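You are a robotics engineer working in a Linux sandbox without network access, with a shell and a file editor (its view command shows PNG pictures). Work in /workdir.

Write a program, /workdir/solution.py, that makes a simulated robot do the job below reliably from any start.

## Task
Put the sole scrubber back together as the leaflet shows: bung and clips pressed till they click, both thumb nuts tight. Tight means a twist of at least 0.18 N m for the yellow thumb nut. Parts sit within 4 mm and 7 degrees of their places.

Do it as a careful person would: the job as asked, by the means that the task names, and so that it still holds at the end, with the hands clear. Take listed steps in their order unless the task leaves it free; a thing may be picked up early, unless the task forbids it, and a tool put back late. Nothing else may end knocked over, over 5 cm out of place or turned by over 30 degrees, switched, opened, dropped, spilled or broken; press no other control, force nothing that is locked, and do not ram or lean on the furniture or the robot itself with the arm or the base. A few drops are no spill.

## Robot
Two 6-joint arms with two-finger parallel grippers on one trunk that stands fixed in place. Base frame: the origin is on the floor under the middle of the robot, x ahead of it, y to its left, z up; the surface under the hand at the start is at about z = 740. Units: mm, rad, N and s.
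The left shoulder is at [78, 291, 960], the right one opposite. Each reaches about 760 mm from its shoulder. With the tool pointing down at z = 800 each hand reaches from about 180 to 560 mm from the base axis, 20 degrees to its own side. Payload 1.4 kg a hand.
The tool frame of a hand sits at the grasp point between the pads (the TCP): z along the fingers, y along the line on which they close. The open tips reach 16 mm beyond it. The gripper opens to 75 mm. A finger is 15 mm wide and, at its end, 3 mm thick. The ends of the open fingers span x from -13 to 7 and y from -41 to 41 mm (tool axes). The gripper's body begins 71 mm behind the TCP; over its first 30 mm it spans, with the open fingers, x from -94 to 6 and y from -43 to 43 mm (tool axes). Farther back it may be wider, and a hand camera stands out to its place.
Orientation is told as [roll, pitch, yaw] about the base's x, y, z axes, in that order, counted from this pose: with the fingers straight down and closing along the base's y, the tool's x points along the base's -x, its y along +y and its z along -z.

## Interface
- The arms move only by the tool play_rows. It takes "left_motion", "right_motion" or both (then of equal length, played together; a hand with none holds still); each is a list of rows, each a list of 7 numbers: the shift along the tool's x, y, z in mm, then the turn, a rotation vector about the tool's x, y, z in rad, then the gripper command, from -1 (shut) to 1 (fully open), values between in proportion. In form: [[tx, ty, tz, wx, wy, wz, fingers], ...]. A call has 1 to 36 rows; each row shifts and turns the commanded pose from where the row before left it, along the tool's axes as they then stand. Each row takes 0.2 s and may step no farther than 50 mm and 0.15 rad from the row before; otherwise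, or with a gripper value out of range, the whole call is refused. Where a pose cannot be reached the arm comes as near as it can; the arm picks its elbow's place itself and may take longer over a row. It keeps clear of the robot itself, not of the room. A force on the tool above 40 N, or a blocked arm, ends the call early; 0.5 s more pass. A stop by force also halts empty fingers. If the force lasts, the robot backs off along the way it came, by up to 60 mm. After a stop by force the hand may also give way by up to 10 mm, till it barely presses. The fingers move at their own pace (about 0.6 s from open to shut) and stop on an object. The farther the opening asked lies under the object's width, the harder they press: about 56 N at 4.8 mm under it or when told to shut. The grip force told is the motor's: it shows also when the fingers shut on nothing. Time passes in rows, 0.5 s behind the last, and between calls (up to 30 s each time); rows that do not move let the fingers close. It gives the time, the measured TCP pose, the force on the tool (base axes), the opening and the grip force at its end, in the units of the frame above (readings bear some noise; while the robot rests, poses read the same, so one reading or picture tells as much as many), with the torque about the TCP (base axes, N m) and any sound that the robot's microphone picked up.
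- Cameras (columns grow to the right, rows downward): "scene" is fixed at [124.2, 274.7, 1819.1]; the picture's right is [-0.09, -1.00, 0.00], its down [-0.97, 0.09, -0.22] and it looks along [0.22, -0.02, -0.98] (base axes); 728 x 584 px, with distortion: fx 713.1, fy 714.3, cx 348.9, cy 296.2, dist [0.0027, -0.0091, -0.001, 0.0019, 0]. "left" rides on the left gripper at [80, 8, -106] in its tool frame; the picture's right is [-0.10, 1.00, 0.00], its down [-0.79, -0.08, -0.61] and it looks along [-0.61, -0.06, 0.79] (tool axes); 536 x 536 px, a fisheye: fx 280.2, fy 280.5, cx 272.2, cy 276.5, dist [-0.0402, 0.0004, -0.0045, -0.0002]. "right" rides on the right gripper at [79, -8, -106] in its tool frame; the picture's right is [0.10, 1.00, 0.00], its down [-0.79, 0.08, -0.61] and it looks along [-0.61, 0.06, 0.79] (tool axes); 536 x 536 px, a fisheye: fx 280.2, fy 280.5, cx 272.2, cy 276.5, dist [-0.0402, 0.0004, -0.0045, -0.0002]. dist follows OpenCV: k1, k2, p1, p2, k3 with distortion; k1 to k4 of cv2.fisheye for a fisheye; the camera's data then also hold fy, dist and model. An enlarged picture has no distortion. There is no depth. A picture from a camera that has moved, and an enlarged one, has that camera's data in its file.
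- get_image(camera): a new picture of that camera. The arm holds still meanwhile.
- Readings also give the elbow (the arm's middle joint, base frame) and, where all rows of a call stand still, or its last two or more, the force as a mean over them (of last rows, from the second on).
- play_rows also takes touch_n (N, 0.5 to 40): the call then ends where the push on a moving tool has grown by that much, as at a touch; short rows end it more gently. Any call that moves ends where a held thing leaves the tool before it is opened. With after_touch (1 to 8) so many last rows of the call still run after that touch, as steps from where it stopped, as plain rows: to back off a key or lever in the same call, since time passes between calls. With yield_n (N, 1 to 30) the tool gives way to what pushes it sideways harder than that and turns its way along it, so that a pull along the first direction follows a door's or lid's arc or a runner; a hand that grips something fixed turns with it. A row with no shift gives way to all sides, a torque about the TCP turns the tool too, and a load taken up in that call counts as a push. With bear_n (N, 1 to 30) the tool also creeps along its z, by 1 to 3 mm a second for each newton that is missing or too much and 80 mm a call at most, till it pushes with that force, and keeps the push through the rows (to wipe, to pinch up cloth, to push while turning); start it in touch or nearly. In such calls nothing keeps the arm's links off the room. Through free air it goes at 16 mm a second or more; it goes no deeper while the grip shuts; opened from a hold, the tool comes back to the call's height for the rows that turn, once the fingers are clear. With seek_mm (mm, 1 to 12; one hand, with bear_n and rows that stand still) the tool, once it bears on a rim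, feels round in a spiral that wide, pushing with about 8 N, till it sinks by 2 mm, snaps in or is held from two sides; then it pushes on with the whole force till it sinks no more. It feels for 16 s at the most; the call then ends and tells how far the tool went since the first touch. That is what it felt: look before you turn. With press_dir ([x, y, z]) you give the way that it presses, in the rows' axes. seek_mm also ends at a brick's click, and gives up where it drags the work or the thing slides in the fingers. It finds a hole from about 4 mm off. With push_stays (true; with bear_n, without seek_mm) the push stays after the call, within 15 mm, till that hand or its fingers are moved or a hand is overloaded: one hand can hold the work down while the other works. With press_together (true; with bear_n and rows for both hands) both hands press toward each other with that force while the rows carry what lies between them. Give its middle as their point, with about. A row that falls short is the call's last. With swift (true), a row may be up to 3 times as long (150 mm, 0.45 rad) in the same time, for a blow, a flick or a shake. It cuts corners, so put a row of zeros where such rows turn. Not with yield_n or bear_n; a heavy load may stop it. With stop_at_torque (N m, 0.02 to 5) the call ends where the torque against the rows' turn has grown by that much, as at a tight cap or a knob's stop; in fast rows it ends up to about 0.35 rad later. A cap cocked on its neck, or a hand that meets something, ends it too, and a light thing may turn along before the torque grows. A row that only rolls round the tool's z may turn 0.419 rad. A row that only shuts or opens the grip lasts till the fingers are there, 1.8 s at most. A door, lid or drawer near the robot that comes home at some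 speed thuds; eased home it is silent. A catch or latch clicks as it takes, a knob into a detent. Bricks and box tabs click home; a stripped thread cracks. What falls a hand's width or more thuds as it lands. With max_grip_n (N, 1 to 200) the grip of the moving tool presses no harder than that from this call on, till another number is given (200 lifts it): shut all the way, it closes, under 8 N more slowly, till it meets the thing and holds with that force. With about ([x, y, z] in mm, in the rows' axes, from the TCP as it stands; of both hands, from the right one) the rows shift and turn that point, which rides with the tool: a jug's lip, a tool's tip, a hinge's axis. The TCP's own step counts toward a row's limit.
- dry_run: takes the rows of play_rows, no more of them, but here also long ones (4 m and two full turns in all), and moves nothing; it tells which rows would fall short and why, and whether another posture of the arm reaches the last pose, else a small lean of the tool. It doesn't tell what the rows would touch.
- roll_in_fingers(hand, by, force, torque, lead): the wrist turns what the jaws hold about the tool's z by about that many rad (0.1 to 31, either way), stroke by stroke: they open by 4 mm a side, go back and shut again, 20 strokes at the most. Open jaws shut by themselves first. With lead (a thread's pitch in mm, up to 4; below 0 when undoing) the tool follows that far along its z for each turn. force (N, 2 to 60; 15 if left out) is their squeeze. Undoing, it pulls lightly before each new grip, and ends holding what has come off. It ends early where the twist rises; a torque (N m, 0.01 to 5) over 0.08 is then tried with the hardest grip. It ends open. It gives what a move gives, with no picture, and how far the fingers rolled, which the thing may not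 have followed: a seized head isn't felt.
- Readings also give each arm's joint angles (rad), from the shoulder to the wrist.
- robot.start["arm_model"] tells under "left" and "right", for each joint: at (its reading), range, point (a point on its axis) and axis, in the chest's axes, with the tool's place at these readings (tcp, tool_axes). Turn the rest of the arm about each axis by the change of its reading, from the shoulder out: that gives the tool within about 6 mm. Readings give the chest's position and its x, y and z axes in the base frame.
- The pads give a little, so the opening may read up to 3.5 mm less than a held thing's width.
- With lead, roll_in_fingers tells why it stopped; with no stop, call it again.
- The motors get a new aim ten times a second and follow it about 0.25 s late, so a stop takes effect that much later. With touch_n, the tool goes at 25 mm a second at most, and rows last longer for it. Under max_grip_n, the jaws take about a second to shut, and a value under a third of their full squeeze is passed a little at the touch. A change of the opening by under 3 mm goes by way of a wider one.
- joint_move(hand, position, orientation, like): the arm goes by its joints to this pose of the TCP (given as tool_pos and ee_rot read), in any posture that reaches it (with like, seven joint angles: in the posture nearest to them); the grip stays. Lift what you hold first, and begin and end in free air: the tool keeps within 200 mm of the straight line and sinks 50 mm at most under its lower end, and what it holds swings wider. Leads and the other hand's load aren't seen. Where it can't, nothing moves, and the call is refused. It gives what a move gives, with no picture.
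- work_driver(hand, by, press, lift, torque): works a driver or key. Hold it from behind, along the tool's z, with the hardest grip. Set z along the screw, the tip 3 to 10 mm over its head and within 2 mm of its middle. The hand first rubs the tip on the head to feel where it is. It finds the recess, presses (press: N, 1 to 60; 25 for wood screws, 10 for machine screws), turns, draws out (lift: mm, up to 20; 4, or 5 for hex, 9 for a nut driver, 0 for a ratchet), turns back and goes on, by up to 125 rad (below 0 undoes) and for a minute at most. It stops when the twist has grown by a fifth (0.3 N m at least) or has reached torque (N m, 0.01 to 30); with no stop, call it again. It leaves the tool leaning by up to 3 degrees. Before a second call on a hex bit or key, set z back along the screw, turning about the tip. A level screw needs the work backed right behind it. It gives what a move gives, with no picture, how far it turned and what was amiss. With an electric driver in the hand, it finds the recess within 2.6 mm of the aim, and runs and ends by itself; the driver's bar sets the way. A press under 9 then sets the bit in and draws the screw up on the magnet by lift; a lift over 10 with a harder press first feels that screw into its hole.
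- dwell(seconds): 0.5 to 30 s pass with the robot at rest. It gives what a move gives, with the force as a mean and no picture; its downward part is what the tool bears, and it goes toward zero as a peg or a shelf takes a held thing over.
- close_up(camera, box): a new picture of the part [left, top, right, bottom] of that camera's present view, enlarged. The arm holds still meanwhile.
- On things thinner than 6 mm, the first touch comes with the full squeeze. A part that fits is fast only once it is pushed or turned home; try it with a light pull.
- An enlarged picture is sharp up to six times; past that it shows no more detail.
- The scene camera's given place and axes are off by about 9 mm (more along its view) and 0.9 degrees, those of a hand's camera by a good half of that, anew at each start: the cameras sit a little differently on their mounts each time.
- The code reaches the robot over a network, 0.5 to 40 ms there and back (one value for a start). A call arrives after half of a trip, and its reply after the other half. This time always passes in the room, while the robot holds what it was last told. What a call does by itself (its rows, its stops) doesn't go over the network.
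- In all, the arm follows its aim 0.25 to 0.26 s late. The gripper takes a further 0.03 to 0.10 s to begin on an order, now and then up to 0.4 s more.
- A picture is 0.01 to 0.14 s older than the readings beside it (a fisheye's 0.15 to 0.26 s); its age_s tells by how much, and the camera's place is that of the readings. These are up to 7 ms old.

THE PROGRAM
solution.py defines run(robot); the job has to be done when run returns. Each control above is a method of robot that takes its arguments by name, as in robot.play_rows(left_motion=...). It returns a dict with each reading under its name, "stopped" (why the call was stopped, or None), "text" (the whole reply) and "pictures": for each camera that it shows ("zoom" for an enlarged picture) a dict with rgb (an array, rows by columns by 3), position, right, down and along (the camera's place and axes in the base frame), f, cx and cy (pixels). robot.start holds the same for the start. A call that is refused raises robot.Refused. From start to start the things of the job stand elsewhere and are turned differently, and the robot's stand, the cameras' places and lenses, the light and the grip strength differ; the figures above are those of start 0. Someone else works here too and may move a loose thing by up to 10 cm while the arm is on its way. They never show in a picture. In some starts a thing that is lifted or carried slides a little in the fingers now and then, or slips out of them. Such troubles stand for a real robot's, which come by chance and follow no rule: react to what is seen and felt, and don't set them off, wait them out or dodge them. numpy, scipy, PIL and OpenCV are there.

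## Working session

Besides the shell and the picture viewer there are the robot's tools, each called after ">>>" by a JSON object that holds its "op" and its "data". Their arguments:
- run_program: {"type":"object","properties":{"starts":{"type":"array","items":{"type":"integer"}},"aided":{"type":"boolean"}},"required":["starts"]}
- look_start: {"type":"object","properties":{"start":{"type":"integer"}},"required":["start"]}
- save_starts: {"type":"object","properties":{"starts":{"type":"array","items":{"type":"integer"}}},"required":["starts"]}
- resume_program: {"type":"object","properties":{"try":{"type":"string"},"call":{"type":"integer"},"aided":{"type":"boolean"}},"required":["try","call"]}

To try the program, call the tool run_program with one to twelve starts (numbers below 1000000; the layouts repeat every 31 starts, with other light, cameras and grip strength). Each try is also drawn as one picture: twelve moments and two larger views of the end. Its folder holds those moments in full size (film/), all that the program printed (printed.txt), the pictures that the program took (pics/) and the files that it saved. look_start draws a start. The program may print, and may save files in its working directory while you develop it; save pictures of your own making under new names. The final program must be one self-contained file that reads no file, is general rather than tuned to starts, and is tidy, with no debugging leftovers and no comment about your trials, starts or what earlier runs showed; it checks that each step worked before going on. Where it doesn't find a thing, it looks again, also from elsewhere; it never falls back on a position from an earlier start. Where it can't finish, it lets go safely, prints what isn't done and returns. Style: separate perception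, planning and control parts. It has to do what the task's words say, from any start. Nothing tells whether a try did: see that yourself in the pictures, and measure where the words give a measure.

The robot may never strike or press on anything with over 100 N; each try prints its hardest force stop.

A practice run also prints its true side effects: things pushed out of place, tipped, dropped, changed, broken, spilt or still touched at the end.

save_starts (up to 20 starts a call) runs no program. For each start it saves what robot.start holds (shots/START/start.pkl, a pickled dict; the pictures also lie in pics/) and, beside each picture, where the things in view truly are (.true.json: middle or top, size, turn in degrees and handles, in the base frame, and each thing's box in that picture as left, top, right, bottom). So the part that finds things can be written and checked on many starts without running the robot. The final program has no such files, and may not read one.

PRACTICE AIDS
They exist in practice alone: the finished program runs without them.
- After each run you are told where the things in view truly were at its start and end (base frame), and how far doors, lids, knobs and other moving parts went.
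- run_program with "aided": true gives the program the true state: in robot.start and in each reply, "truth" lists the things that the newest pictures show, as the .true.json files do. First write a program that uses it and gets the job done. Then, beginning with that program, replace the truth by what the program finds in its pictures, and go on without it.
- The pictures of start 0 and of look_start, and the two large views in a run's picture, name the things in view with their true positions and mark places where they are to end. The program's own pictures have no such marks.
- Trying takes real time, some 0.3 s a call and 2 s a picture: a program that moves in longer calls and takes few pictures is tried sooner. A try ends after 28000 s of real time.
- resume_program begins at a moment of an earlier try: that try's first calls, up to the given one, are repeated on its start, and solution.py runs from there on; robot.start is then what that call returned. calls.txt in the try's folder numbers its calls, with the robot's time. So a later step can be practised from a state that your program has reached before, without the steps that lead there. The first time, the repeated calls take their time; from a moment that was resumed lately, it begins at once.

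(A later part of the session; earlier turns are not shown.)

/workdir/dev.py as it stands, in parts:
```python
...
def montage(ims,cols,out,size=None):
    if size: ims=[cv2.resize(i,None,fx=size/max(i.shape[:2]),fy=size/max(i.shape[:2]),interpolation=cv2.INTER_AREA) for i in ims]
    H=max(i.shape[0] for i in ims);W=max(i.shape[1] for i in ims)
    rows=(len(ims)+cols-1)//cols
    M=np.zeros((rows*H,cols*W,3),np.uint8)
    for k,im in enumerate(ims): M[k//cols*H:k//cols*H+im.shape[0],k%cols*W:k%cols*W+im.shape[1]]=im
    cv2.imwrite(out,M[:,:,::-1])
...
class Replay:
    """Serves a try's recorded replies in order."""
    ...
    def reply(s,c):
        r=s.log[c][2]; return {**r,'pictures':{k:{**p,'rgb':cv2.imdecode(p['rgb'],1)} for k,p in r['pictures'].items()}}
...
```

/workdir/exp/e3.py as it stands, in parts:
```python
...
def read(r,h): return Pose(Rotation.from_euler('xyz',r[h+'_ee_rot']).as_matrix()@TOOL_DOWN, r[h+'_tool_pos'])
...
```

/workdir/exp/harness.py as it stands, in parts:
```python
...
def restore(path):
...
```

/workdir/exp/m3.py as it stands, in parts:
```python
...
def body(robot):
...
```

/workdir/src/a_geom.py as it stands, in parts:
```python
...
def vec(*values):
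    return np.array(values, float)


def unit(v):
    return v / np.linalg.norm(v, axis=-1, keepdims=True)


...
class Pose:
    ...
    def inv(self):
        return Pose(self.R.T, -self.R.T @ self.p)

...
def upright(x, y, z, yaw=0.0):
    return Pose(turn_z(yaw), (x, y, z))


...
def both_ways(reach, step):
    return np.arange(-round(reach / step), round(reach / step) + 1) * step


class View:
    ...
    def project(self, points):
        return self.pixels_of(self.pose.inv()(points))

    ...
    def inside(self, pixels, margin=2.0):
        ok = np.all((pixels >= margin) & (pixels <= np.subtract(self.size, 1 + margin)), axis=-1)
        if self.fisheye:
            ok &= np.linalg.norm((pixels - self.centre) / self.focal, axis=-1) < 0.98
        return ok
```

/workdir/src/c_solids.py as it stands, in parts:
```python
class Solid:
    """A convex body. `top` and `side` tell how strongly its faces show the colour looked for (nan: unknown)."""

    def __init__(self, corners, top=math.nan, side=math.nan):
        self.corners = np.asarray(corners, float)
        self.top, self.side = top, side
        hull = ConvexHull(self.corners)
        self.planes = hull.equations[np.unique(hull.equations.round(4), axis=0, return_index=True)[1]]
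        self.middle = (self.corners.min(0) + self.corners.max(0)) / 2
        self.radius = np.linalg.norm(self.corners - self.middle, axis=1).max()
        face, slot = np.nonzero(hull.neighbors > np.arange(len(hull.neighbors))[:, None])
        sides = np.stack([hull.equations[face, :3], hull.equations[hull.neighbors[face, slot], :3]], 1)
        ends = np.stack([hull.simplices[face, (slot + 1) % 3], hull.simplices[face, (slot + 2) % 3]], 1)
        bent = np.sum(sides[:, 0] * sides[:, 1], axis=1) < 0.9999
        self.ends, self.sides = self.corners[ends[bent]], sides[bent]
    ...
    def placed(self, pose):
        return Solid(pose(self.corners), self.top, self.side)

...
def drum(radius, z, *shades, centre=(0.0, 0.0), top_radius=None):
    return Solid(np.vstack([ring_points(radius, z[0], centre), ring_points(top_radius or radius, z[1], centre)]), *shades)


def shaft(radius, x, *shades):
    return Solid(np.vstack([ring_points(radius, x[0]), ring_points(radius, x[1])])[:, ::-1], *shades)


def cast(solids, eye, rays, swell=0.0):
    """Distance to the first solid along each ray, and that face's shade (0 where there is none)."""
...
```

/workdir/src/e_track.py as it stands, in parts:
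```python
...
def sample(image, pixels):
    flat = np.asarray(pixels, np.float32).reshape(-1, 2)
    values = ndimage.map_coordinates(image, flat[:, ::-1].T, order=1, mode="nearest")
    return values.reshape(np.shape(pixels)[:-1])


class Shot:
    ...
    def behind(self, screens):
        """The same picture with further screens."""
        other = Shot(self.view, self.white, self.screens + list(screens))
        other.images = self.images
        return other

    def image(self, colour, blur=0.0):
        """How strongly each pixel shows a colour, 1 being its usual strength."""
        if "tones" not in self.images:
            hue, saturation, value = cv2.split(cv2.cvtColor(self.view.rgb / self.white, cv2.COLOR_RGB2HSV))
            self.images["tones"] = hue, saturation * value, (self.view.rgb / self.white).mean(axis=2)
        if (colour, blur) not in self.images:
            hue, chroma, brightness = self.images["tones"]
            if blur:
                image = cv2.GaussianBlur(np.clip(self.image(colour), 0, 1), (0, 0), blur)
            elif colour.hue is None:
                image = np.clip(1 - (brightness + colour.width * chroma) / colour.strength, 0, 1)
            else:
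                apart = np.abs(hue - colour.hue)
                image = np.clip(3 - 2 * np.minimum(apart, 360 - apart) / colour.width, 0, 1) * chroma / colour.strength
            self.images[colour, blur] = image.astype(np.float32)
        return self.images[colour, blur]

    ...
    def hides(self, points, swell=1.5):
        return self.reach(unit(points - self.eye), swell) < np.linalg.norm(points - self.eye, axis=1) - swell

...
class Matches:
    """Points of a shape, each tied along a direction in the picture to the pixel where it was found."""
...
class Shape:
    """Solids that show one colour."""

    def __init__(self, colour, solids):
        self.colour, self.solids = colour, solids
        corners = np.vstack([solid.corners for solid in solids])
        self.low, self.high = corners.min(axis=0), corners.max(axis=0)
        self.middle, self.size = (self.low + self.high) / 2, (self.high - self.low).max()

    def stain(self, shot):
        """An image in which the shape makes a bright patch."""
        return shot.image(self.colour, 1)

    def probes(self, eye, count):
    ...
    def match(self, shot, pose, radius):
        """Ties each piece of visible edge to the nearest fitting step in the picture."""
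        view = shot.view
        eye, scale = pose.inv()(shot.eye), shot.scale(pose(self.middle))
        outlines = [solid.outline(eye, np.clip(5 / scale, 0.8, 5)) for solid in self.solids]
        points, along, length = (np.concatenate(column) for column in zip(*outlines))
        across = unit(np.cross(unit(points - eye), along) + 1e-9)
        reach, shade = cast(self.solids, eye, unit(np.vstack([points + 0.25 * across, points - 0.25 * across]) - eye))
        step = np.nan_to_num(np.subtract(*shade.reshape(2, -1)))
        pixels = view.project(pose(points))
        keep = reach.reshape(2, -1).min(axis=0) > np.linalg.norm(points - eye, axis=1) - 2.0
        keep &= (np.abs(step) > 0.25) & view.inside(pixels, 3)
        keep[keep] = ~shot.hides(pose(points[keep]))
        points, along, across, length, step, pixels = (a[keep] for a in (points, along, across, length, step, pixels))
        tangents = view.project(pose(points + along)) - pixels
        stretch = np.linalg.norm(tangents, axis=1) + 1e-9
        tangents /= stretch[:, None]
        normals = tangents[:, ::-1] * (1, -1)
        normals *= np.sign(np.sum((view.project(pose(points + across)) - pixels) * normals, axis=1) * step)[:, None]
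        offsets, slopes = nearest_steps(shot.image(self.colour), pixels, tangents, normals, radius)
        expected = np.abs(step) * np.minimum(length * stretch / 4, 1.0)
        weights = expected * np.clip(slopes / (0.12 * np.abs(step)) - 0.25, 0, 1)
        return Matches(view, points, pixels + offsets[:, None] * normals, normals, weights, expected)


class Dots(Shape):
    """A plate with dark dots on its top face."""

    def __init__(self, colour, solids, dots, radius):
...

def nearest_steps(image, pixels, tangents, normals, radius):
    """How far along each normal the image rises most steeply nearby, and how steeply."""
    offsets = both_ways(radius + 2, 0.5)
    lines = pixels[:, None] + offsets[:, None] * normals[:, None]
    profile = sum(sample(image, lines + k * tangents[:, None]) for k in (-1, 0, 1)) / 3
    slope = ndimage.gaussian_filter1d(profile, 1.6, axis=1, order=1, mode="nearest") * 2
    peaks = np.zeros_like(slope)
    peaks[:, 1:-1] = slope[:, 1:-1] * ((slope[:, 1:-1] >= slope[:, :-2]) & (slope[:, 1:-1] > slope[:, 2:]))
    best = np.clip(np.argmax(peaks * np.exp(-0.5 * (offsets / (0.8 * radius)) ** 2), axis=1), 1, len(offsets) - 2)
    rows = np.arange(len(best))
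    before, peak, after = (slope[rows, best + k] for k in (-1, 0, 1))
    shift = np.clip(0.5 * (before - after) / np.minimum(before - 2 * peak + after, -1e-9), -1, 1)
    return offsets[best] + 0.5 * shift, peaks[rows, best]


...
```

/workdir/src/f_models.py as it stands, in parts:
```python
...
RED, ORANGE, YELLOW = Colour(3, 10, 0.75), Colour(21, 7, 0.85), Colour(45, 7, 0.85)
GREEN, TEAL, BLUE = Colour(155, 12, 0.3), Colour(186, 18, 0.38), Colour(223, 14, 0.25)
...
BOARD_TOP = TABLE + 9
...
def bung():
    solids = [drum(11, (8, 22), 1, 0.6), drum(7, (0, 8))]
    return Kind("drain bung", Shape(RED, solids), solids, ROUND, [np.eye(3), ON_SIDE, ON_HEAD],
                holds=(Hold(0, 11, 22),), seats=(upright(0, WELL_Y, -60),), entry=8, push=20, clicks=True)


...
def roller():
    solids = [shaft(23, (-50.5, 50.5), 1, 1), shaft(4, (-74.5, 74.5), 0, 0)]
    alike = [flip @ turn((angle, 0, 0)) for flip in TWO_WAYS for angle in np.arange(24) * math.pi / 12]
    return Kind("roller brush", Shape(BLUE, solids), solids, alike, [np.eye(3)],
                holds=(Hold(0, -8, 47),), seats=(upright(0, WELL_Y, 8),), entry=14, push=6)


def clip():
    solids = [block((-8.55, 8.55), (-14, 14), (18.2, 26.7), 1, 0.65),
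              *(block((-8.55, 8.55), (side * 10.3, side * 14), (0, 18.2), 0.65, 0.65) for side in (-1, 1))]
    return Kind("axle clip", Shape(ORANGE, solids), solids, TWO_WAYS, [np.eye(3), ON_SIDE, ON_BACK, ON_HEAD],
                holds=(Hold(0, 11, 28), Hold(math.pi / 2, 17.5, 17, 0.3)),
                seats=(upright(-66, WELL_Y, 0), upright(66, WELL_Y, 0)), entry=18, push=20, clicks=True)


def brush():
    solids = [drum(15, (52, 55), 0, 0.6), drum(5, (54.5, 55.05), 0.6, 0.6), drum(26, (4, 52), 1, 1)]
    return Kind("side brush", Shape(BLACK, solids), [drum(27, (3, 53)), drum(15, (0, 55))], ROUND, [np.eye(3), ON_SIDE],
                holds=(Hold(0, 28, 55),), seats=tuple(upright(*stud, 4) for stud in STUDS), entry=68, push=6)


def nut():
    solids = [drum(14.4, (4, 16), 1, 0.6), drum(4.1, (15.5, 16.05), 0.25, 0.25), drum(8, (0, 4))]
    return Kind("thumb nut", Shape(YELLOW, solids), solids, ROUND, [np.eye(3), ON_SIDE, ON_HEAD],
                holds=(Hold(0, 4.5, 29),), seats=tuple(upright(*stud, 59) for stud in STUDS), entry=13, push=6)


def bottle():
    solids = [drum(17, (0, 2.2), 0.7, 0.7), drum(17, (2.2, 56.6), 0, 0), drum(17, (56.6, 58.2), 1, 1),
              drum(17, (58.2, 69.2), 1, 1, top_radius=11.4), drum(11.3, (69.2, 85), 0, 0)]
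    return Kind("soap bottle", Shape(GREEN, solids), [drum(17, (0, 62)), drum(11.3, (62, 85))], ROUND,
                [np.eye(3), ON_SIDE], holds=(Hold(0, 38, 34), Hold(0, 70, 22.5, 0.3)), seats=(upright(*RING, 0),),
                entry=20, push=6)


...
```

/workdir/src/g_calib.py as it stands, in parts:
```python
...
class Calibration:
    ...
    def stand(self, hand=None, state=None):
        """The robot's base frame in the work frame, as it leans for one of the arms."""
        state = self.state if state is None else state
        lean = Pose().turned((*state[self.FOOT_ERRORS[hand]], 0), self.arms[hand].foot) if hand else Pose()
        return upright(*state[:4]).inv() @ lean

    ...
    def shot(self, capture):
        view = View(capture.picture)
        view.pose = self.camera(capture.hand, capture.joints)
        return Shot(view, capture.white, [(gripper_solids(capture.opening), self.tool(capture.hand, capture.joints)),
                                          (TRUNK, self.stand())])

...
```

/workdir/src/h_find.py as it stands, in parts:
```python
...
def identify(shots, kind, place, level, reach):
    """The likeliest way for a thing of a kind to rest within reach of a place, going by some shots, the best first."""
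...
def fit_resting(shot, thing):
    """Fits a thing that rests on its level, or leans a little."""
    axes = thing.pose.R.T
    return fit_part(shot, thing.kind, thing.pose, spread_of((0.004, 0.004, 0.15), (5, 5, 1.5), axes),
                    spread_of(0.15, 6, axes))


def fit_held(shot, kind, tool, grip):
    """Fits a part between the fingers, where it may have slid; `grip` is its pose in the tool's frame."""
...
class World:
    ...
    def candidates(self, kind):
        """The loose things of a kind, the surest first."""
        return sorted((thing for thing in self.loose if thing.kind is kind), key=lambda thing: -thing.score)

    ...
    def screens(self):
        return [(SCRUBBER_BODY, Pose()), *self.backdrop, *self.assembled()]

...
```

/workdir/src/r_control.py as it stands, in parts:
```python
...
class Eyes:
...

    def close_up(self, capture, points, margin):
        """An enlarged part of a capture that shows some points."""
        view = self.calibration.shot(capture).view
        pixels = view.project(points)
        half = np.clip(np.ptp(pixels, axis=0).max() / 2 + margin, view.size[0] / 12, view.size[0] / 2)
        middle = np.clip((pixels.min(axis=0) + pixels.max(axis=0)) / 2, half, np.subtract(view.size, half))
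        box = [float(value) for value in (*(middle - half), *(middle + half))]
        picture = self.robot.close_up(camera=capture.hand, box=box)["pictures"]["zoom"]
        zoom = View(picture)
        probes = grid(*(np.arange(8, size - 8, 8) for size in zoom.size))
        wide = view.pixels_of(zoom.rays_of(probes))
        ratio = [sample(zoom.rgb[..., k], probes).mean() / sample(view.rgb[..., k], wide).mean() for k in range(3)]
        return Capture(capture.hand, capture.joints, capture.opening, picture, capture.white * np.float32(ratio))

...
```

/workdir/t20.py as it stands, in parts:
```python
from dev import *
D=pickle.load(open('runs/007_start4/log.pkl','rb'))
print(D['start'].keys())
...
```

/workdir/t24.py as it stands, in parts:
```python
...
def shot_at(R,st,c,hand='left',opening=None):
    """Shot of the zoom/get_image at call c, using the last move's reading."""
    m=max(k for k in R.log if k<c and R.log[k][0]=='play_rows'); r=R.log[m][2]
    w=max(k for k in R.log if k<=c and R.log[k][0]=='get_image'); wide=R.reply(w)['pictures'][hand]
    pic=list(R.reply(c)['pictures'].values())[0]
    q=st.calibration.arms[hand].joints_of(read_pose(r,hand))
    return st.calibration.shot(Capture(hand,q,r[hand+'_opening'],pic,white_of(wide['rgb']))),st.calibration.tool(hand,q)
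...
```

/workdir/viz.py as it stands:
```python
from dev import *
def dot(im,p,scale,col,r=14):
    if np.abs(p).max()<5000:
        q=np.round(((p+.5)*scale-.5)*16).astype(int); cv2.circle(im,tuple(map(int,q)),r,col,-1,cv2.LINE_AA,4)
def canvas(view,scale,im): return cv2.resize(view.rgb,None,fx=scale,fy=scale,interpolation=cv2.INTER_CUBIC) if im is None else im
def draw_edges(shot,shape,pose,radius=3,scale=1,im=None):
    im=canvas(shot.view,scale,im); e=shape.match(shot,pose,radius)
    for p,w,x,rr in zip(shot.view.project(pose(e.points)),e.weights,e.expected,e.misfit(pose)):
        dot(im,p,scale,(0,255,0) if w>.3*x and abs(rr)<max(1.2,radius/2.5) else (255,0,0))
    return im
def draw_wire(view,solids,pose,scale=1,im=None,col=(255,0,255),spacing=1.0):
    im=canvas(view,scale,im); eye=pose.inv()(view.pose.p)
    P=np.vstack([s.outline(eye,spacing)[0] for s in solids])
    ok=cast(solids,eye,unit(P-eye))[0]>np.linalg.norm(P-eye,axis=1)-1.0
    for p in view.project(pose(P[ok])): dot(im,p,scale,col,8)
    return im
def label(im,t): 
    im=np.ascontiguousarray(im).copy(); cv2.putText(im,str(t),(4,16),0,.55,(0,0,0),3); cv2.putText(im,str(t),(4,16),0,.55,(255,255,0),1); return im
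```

View /workdir/tmp/a.png

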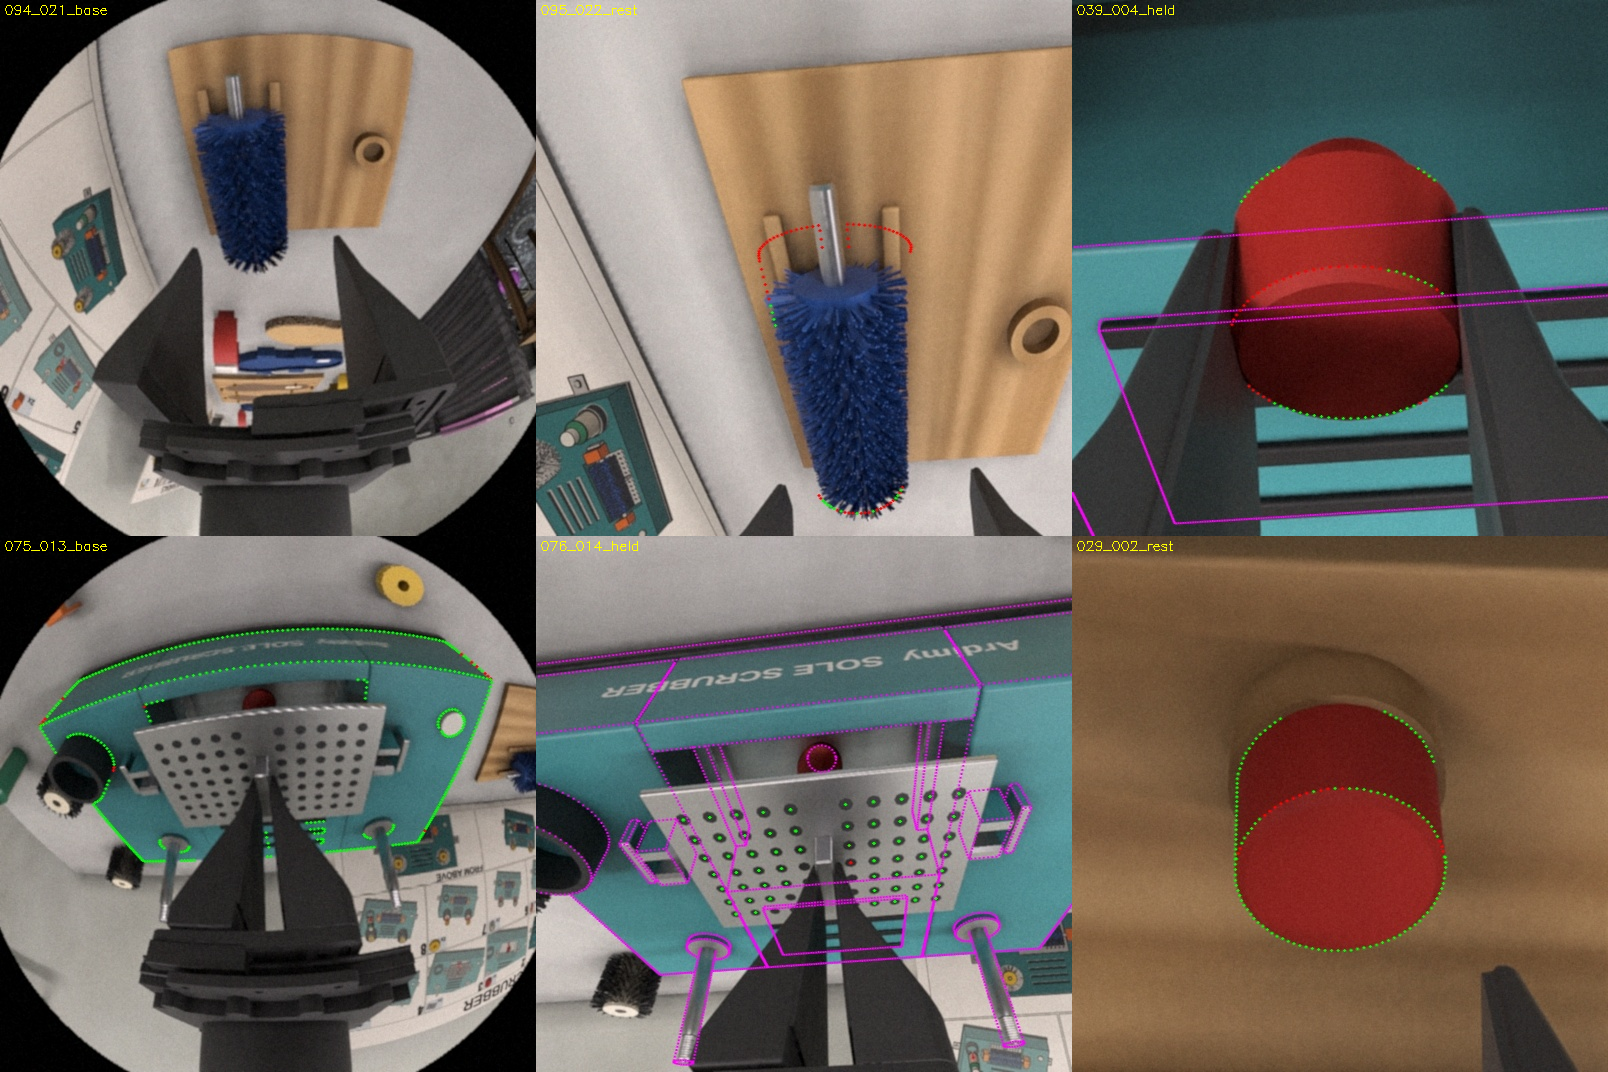

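```bash
cd /workdir; python3 - <<'EOF'
import re
def sub(f,a,b,n=1):
    s=open(f).read(); assert s.count(a)>=1,(f,a); open(f,'w').write(s.replace(a,b) if n==0 else s.replace(a,b,n))
sub('src/c_solids.py','''    """A convex body. `top` and `side` tell how strongly its faces show the colour looked for (nan: unknown)."""

    def __init__(self, corners, top=math.nan, side=math.nan):
        self.corners = np.asarray(corners, float)
        self.top, self.side = top, side
''','''    """A convex body whose outline is ragged by `fuzz` mm.

    `top` and `side` tell how strongly its faces show the colour looked for (nan: unknown).
    """

    def __init__(self, corners, top=math.nan, side=math.nan, fuzz=0.0):
        self.corners = np.asarray(corners, float)
        self.top, self.side, self.fuzz = top, side, fuzz
''')
sub('src/c_solids.py','return Solid(pose(self.corners), self.top, self.side)','return Solid(pose(self.corners), self.top, self.side, self.fuzz)')
sub('src/e_track.py','''        points, along, length = (np.concatenate(column) for column in zip(*outlines))
        across = unit(np.cross(unit(points - eye), along) + 1e-9)
        reach, shade = cast(self.solids, eye, unit(np.vstack([points + 0.25 * across, points - 0.25 * across]) - eye))
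        step = np.nan_to_num(np.subtract(*shade.reshape(2, -1)))
        pixels = view.project(pose(points))
        keep = reach.reshape(2, -1).min(axis=0) > np.linalg.norm(points - eye, axis=1) - 2.0
        keep &= (np.abs(step) > 0.25) & view.inside(pixels, 3)
        keep[keep] = ~shot.hides(pose(points[keep]))
        points, along, across, length, step, pixels = (a[keep] for a in (points, along, across, length, step, pixels))
        tangents = view.project(pose(points + along)) - pixels
        stretch = np.linalg.norm(tangents, axis=1) + 1e-9
        tangents /= stretch[:, None]
        normals = tangents[:, ::-1] * (1, -1)
        normals *= np.sign(np.sum((view.project(pose(points + across)) - pixels) * normals, axis=1) * step)[:, None]
        offsets, slopes = nearest_steps(shot.image(self.colour), pixels, tangents, normals, radius)
        expected = np.abs(step) * np.minimum(length * stretch / 4, 1.0)
        weights = expected * np.clip(slopes / (0.12 * np.abs(step)) - 0.25, 0, 1)
        return Matches(view, points, pixels + offsets[:, None] * normals, normals, weights, expected)
''','''        points, along, length = (np.concatenate(column) for column in zip(*outlines))
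        grain = np.repeat([max(solid.fuzz * scale, 1) for solid in self.solids], [len(piece[0]) for piece in outlines])
        across = unit(np.cross(unit(points - eye), along) + 1e-9)
        reach, shade = cast(self.solids, eye, unit(np.vstack([points + 0.25 * across, points - 0.25 * across]) - eye))
        step = np.nan_to_num(np.subtract(*shade.reshape(2, -1)))
        either_way = self.shadowed & (shade.reshape(2, -1).min(axis=0) > 0.5)
        pixels = view.project(pose(points))
        keep = reach.reshape(2, -1).min(axis=0) > np.linalg.norm(points - eye, axis=1) - 2.0
        keep &= (np.abs(step) > 0.25) & view.inside(pixels, 3)
        keep[keep] = ~shot.hides(pose(points[keep]))
        points, along, across, length, step, pixels, grain, either_way = (
            values[keep] for values in (points, along, across, length, step, pixels, grain[:, None], either_way))
        tangents = view.project(pose(points + along)) - pixels
        stretch = np.linalg.norm(tangents, axis=1) + 1e-9
        tangents /= stretch[:, None]
        normals = tangents[:, ::-1] * (1, -1)
        normals *= np.sign(np.sum((view.project(pose(points + across)) - pixels) * normals, axis=1) * step)[:, None]
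        image = shot.image(self.colour, evened=self.shadowed)
        offsets, slopes = nearest_steps(image, pixels, tangents * grain, normals * grain, radius, either_way)
        expected = np.abs(step) * np.minimum(length * stretch / 4, 1.0)
        weights = expected * np.clip(slopes / (0.12 * np.abs(step)) - 0.25, 0, 1)
        return Matches(view, points, pixels + offsets[:, None] * normals * grain, normals / grain, weights, expected)
''')
sub('src/e_track.py','''    """Solids that show one colour."""

    def __init__(self, colour, solids):
        self.colour, self.solids = colour, solids
''','''    """Solids that show one colour; if they may be `shadowed`, either of two faces can be the brighter one."""

    def __init__(self, colour, solids, shadowed=False):
        self.colour, self.solids, self.shadowed = colour, solids, shadowed
''')
sub('src/e_track.py','''def nearest_steps(image, pixels, tangents, normals, radius):
    """How far along each normal the image rises most steeply nearby, and how steeply."""
    offsets = both_ways(radius + 2, 0.5)
    lines = pixels[:, None] + offsets[:, None] * normals[:, None]
    profile = sum(sample(image, lines + k * tangents[:, None]) for k in (-1, 0, 1)) / 3
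    slope = ndimage.gaussian_filter1d(profile, 1.6, axis=1, order=1, mode="nearest") * 2
''','''def nearest_steps(image, pixels, tangents, normals, radius, either_way):
    """How far along each normal the image rises (or, `either_way`, changes) most steeply nearby, and how steeply."""
    offsets = both_ways(radius + 2, 0.5)
    lines = pixels[:, None] + offsets[:, None] * normals[:, None]
    profile = sum(sample(image, lines + k * tangents[:, None]) for k in both_ways(1.4, 0.7)) / 5
    slope = ndimage.gaussian_filter1d(profile, 1.6, axis=1, order=1, mode="nearest") * 2
    slope[either_way] = np.abs(slope[either_way])
''')
sub('src/e_track.py','''    def image(self, colour, blur=0.0):
        """How strongly each pixel shows a colour, 1 being its usual strength."""
        if "tones" not in self.images:
            hue, saturation, value = cv2.split(cv2.cvtColor(self.view.rgb / self.white, cv2.COLOR_RGB2HSV))
            self.images["tones"] = hue, saturation * value, (self.view.rgb / self.white).mean(axis=2)
        if (colour, blur) not in self.images:
            hue, chroma, brightness = self.images["tones"]
            if blur:
                image = cv2.GaussianBlur(np.clip(self.image(colour), 0, 1), (0, 0), blur)
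''','''    def image(self, colour, blur=0.0, evened=False):
        """How strongly each pixel shows a colour, 1 being its usual strength; `evened` makes shadows count less."""
        if "tones" not in self.images:
            hue, saturation, value = cv2.split(cv2.cvtColor(self.view.rgb / self.white, cv2.COLOR_RGB2HSV))
            self.images["tones"] = hue, saturation * value, (self.view.rgb / self.white).mean(axis=2)
        if (colour, blur, evened) not in self.images:
            hue, chroma, brightness = self.images["tones"]
            if blur:
                image = cv2.GaussianBlur(np.clip(self.image(colour), 0, 1), (0, 0), blur)
            elif evened:
                image = 1.7 * self.image(colour) / (self.image(colour) + 0.7)
''')
sub('src/e_track.py','''            self.images[colour, blur] = image.astype(np.float32)
        return self.images[colour, blur]''','''            self.images[colour, blur, evened] = image.astype(np.float32)
        return self.images[colour, blur, evened]''')
sub('src/f_models.py','Shape(RED, solids)','Shape(RED, solids, True)')
sub('src/f_models.py','Shape(ORANGE, solids)','Shape(ORANGE, solids, True)')
sub('src/f_models.py','Shape(YELLOW, solids)','Shape(YELLOW, solids, True)')
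sub('src/f_models.py','Shape(GREEN, solids)','Shape(GREEN, solids, True)')
sub('src/f_models.py','''    solids = [shaft(23, (-50.5, 50.5), 1, 1), shaft(4, (-74.5, 74.5), 0, 0)]
''','''    solids = [shaft(22, (-50, 50), 1, 1, 1.0), shaft(4, (-74.5, -50), 0, 0), shaft(4, (50, 74.5), 0, 0)]
''')
sub('src/f_models.py','''Shape(BLUE, solids), solids, alike''','''Shape(BLUE, solids, True), [shaft(23, (-50.5, 50.5)), shaft(4, (-74.5, 74.5))], alike''')
sub('src/f_models.py','drum(26, (4, 52), 1, 1)]','drum(26, (4, 52), 1, 1, 1.0)]')
EOF
cat > t25.py <<'EOF'
from t24 import *
R=Replay('010_start29',62); st,held,seat,turned,hand=restore('/workdir/runs/010_start29/ck/079_hover.pkl')
ims=[]
for c in (95,98):
    sh,tool=shot_at(R,st,c); t=st.world.candidates(ROLLER)[0]
    w,_=shot_at(R,st,c-1)
    seen=identify([w],ROLLER,t.middle,BOARD_TOP,14); f=fit_resting(sh,seen); print(seen.score,seen.pose.p,f.share,f.amount,f.pose.p,np.degrees(f.pose.yaw),np.sqrt(np.diag(f.covariance)))
    ims.append(draw_edges(sh,ROLLER.shape,f.pose,3.5))
st,held,seat,turned,hand=restore('/workdir/runs/010_start29/ck/042_hover.pkl')
for c in (39,42,57):
    sh,tool=shot_at(R,st,c); sh=sh.behind(st.world.screens()); f=fit_held(sh,BUNG,tool,held.grip); print(f.share,f.amount,(tool.inv()@f.pose).p,np.degrees(f.pose.lean),np.sqrt(np.diag(f.covariance)))
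    ims.append(draw_edges(sh,BUNG.shape,f.pose,3.5))
sh,tool=shot_at(R,st,29); w,_=shot_at(R,st,28)
seen=identify([w],BUNG,st.calibration.stand()(vec(372,398,760)),BOARD_TOP,14); f=fit_resting(sh,seen); print(f.share,f.pose.p); ims.append(draw_edges(sh,BUNG.shape,f.pose,3.5))
montage(ims,3,'/workdir/tmp/a.png')
EOF
python3 t25.py
```

```text
0.8760591223035925 [-332.78   29.15  -39.9 ] 0.21492616323546787 14.634355947775692 [-332.74   30.08  -40.06] 6.289557439800881 [0.   0.   0.06 0.89 2.29 1.25]
0.8845593724305421 [-332.78   29.15  -39.9 ] 0.262205891931505 19.365241896700866 [-332.67   30.19  -39.98] 3.7459399707414307 [0.   0.   0.02 0.53 0.78 1.03]
0.7022353932605127 38.06115831471979 [ 3.96  0.53 27.07] 0.7449229950863757 [0.   0.   0.   0.1  0.31 0.24]
0.7810878787221562 30.462427270164092 [ 2.41  0.49 28.34] 2.5036498415804167 [0.02 0.02 0.03 0.47 1.68 1.1 ]
0.6787679716192111 22.399343063433967 [ 3.03  0.61 27.36] 5.020331945347776 [0.07 0.03 0.04 0.61 2.63 2.23]
0.8532924138487712 [-307.36  -48.4   -62.92]
```

View /workdir/tmp/a.png

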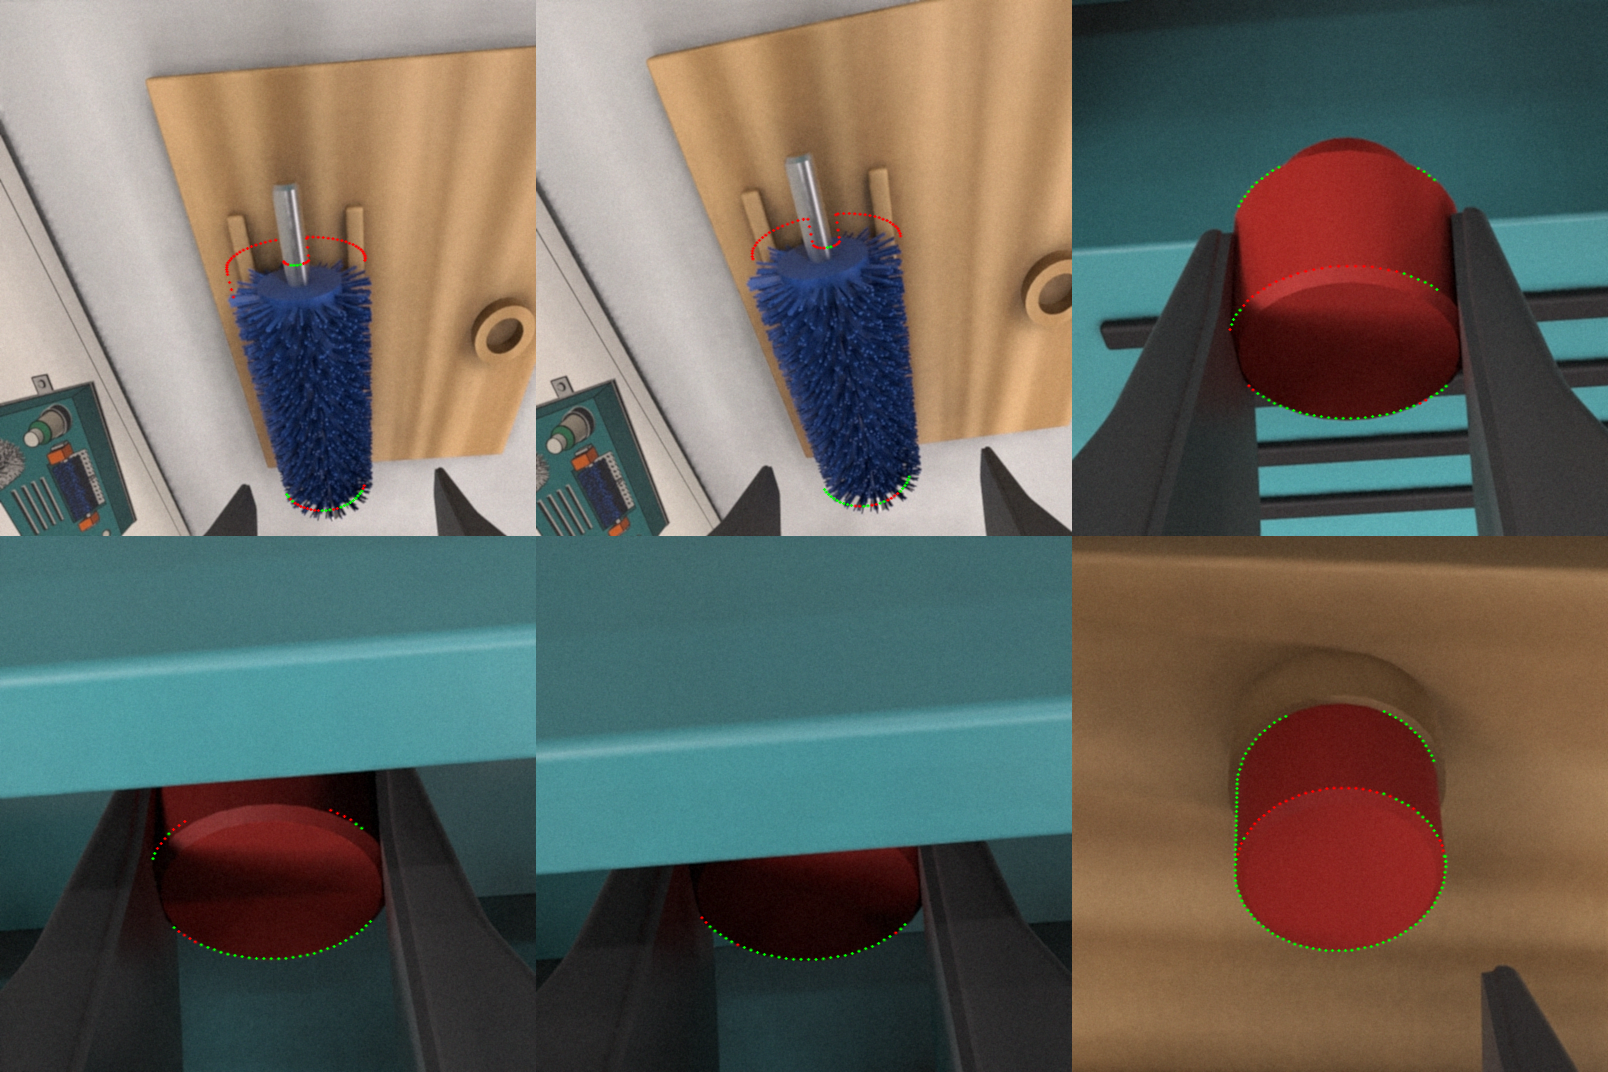

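```bash
cd /workdir; python3 - <<'EOF'
def sub(f,a,b,n=1):
    s=open(f).read(); assert s.count(a)>=1,(f,a); open(f,'w').write(s.replace(a,b) if n==0 else s.replace(a,b,n))
sub('src/e_track.py','''        keep = reach.reshape(2, -1).min(axis=0) > np.linalg.norm(points - eye, axis=1) - 2.0
''','''        keep = reach.reshape(2, -1).max(axis=0) > np.linalg.norm(points - eye, axis=1) - 1.5
''')
open('sub.py','w').write('''def sub(f,a,b,n=1):
    f='/workdir/'+f if not f.startswith('/') else f
    s=open(f).read(); assert s.count(a)>=1,(f,a); open(f,'w').write(s.replace(a,b) if n==0 else s.replace(a,b,n))
''')
EOF
cat >> t25.py <<'EOF'
print(st.calibration.stand()(vec(450,426,772)),st.calibration.stand()(vec(372,398,760)))
EOF
python3 t25.py
```

```text
0.8760591223035925 [-332.78   29.15  -39.9 ] 0.6272135772131184 101.71204992159849 [-330.85   28.96  -34.35] 7.2133697148794 [0.14 0.02 0.01 0.7  0.23 0.96]
0.8845593724305421 [-332.78   29.15  -39.9 ] 0.6610257064963544 118.04091282861674 [-330.69   29.21  -34.35] 6.696857081779934 [0.13 0.02 0.01 0.69 0.22 0.88]
0.6979636732560597 38.66718749838571 [ 3.97  0.54 27.06] 0.7403611705137015 [0.   0.   0.   0.1  0.3  0.24]
0.7810878787221562 30.462427270164092 [ 2.41  0.49 28.34] 2.5036498415804167 [0.02 0.02 0.03 0.47 1.68 1.1 ]
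0.6787679716192111 22.399343063433967 [ 3.03  0.61 27.36] 5.020331945347776 [0.07 0.03 0.04 0.61 2.63 2.23]
0.8563915267816468 [-307.36  -48.4   -62.92]
[-338.14   24.92  -40.61] [-309.63  -52.89  -52.61]
```

View /workdir/tmp/a.png

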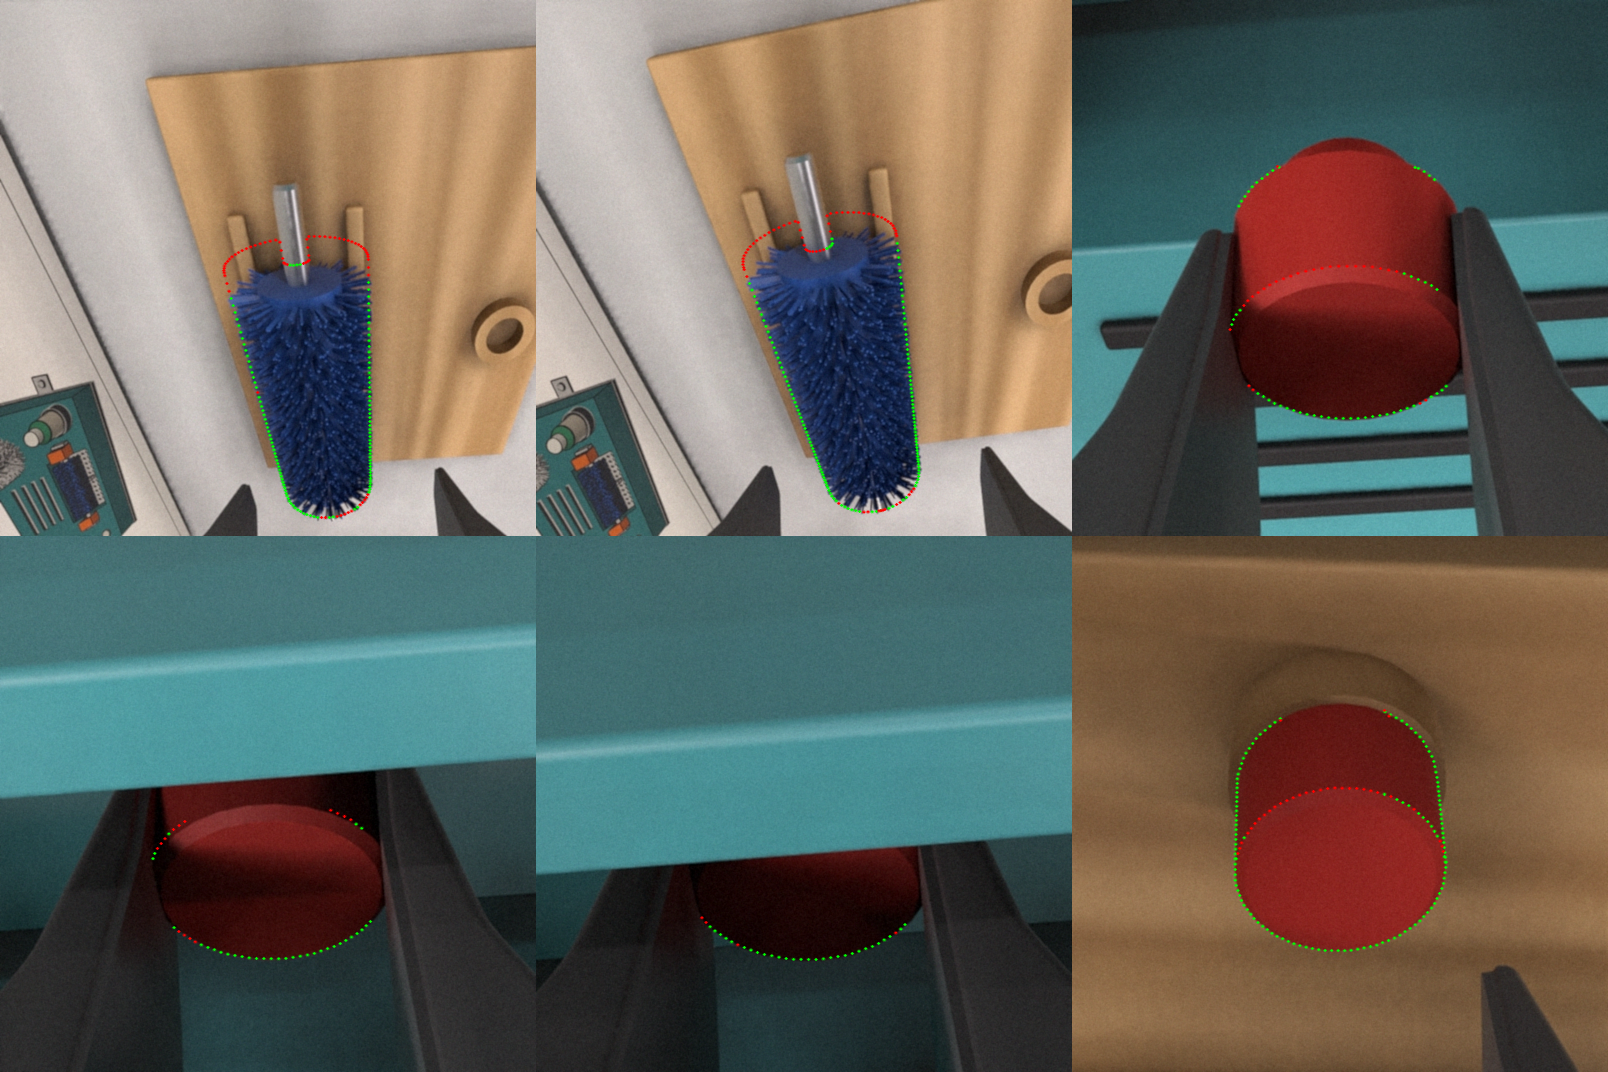

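```bash
cd /workdir; cat > t26.py <<'EOF'
from t24 import *
R=Replay('010_start29',62); st,held,seat,turned,hand=restore('/workdir/runs/010_start29/ck/079_hover.pkl')
ims=[]
P=upright(-335.9,29.3,-40.6,math.radians(6.9))
for c in (95,101):
    sh,tool=shot_at(R,st,c)
    print(P.inv()(sh.eye))
    im=draw_wire(sh.view,[shaft(4,(-74.5,-48)),shaft(4,(48,74.5)),shaft(14,(-48,48))],P,3)
    im=draw_wire(sh.view,[shaft(23,(-46,46))],P,3,im=im,col=(0,255,0))
    ims.append(im[400:,550:1250])
montage(ims,2,'/workdir/tmp/a.png')
EOF
python3 t26.py
```

```text
[ 96.87 -14.73 138.85]
[103.77 -20.34 139.46]
```

View /workdir/tmp/a.png

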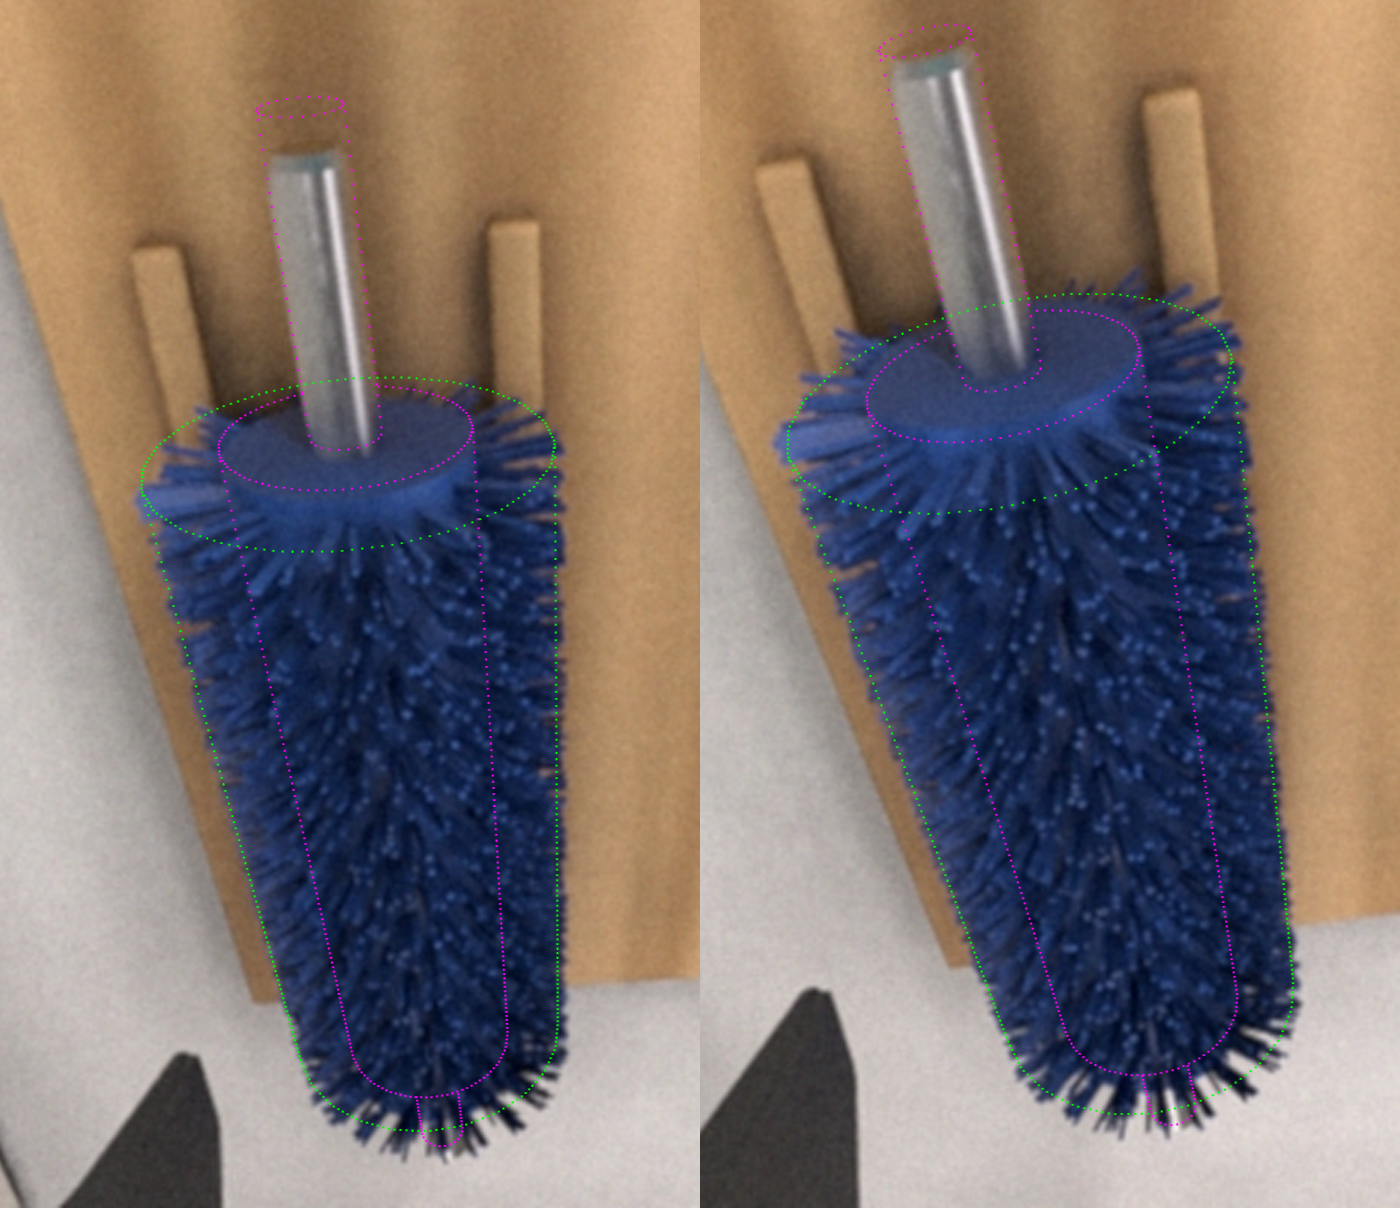

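```bash
cd /workdir; cat > t27.py <<'EOF'
from viz import *
R=Replay('007_start4')
ims=[]
for c,(n,kw,r) in R.log.items():
    if n=='close_up': ims.append(label(R.reply(c)['pictures']['zoom']['rgb'],c))
print(len(ims)); montage(ims,6,'/workdir/tmp/a.png',270)
EOF
python3 t27.py
```

```text
Traceback (most recent call last):
  File "/workdir/t27.py", line 2, in <module>
    R=Replay('007_start4')
  File "/workdir/dev.py", line 26, in __init__
    D=pickle.load(open(f'/workdir/runs/{run}/log.pkl','rb')); s.start=D['start']; s.log={c:(n,kw,r) for c,n,kw,r in D['log']}; s.calls=calls; DEV['robot']=s
                                                                                                        ^^^^^^^^
ValueError: too many values to unpack (expected 4)
```

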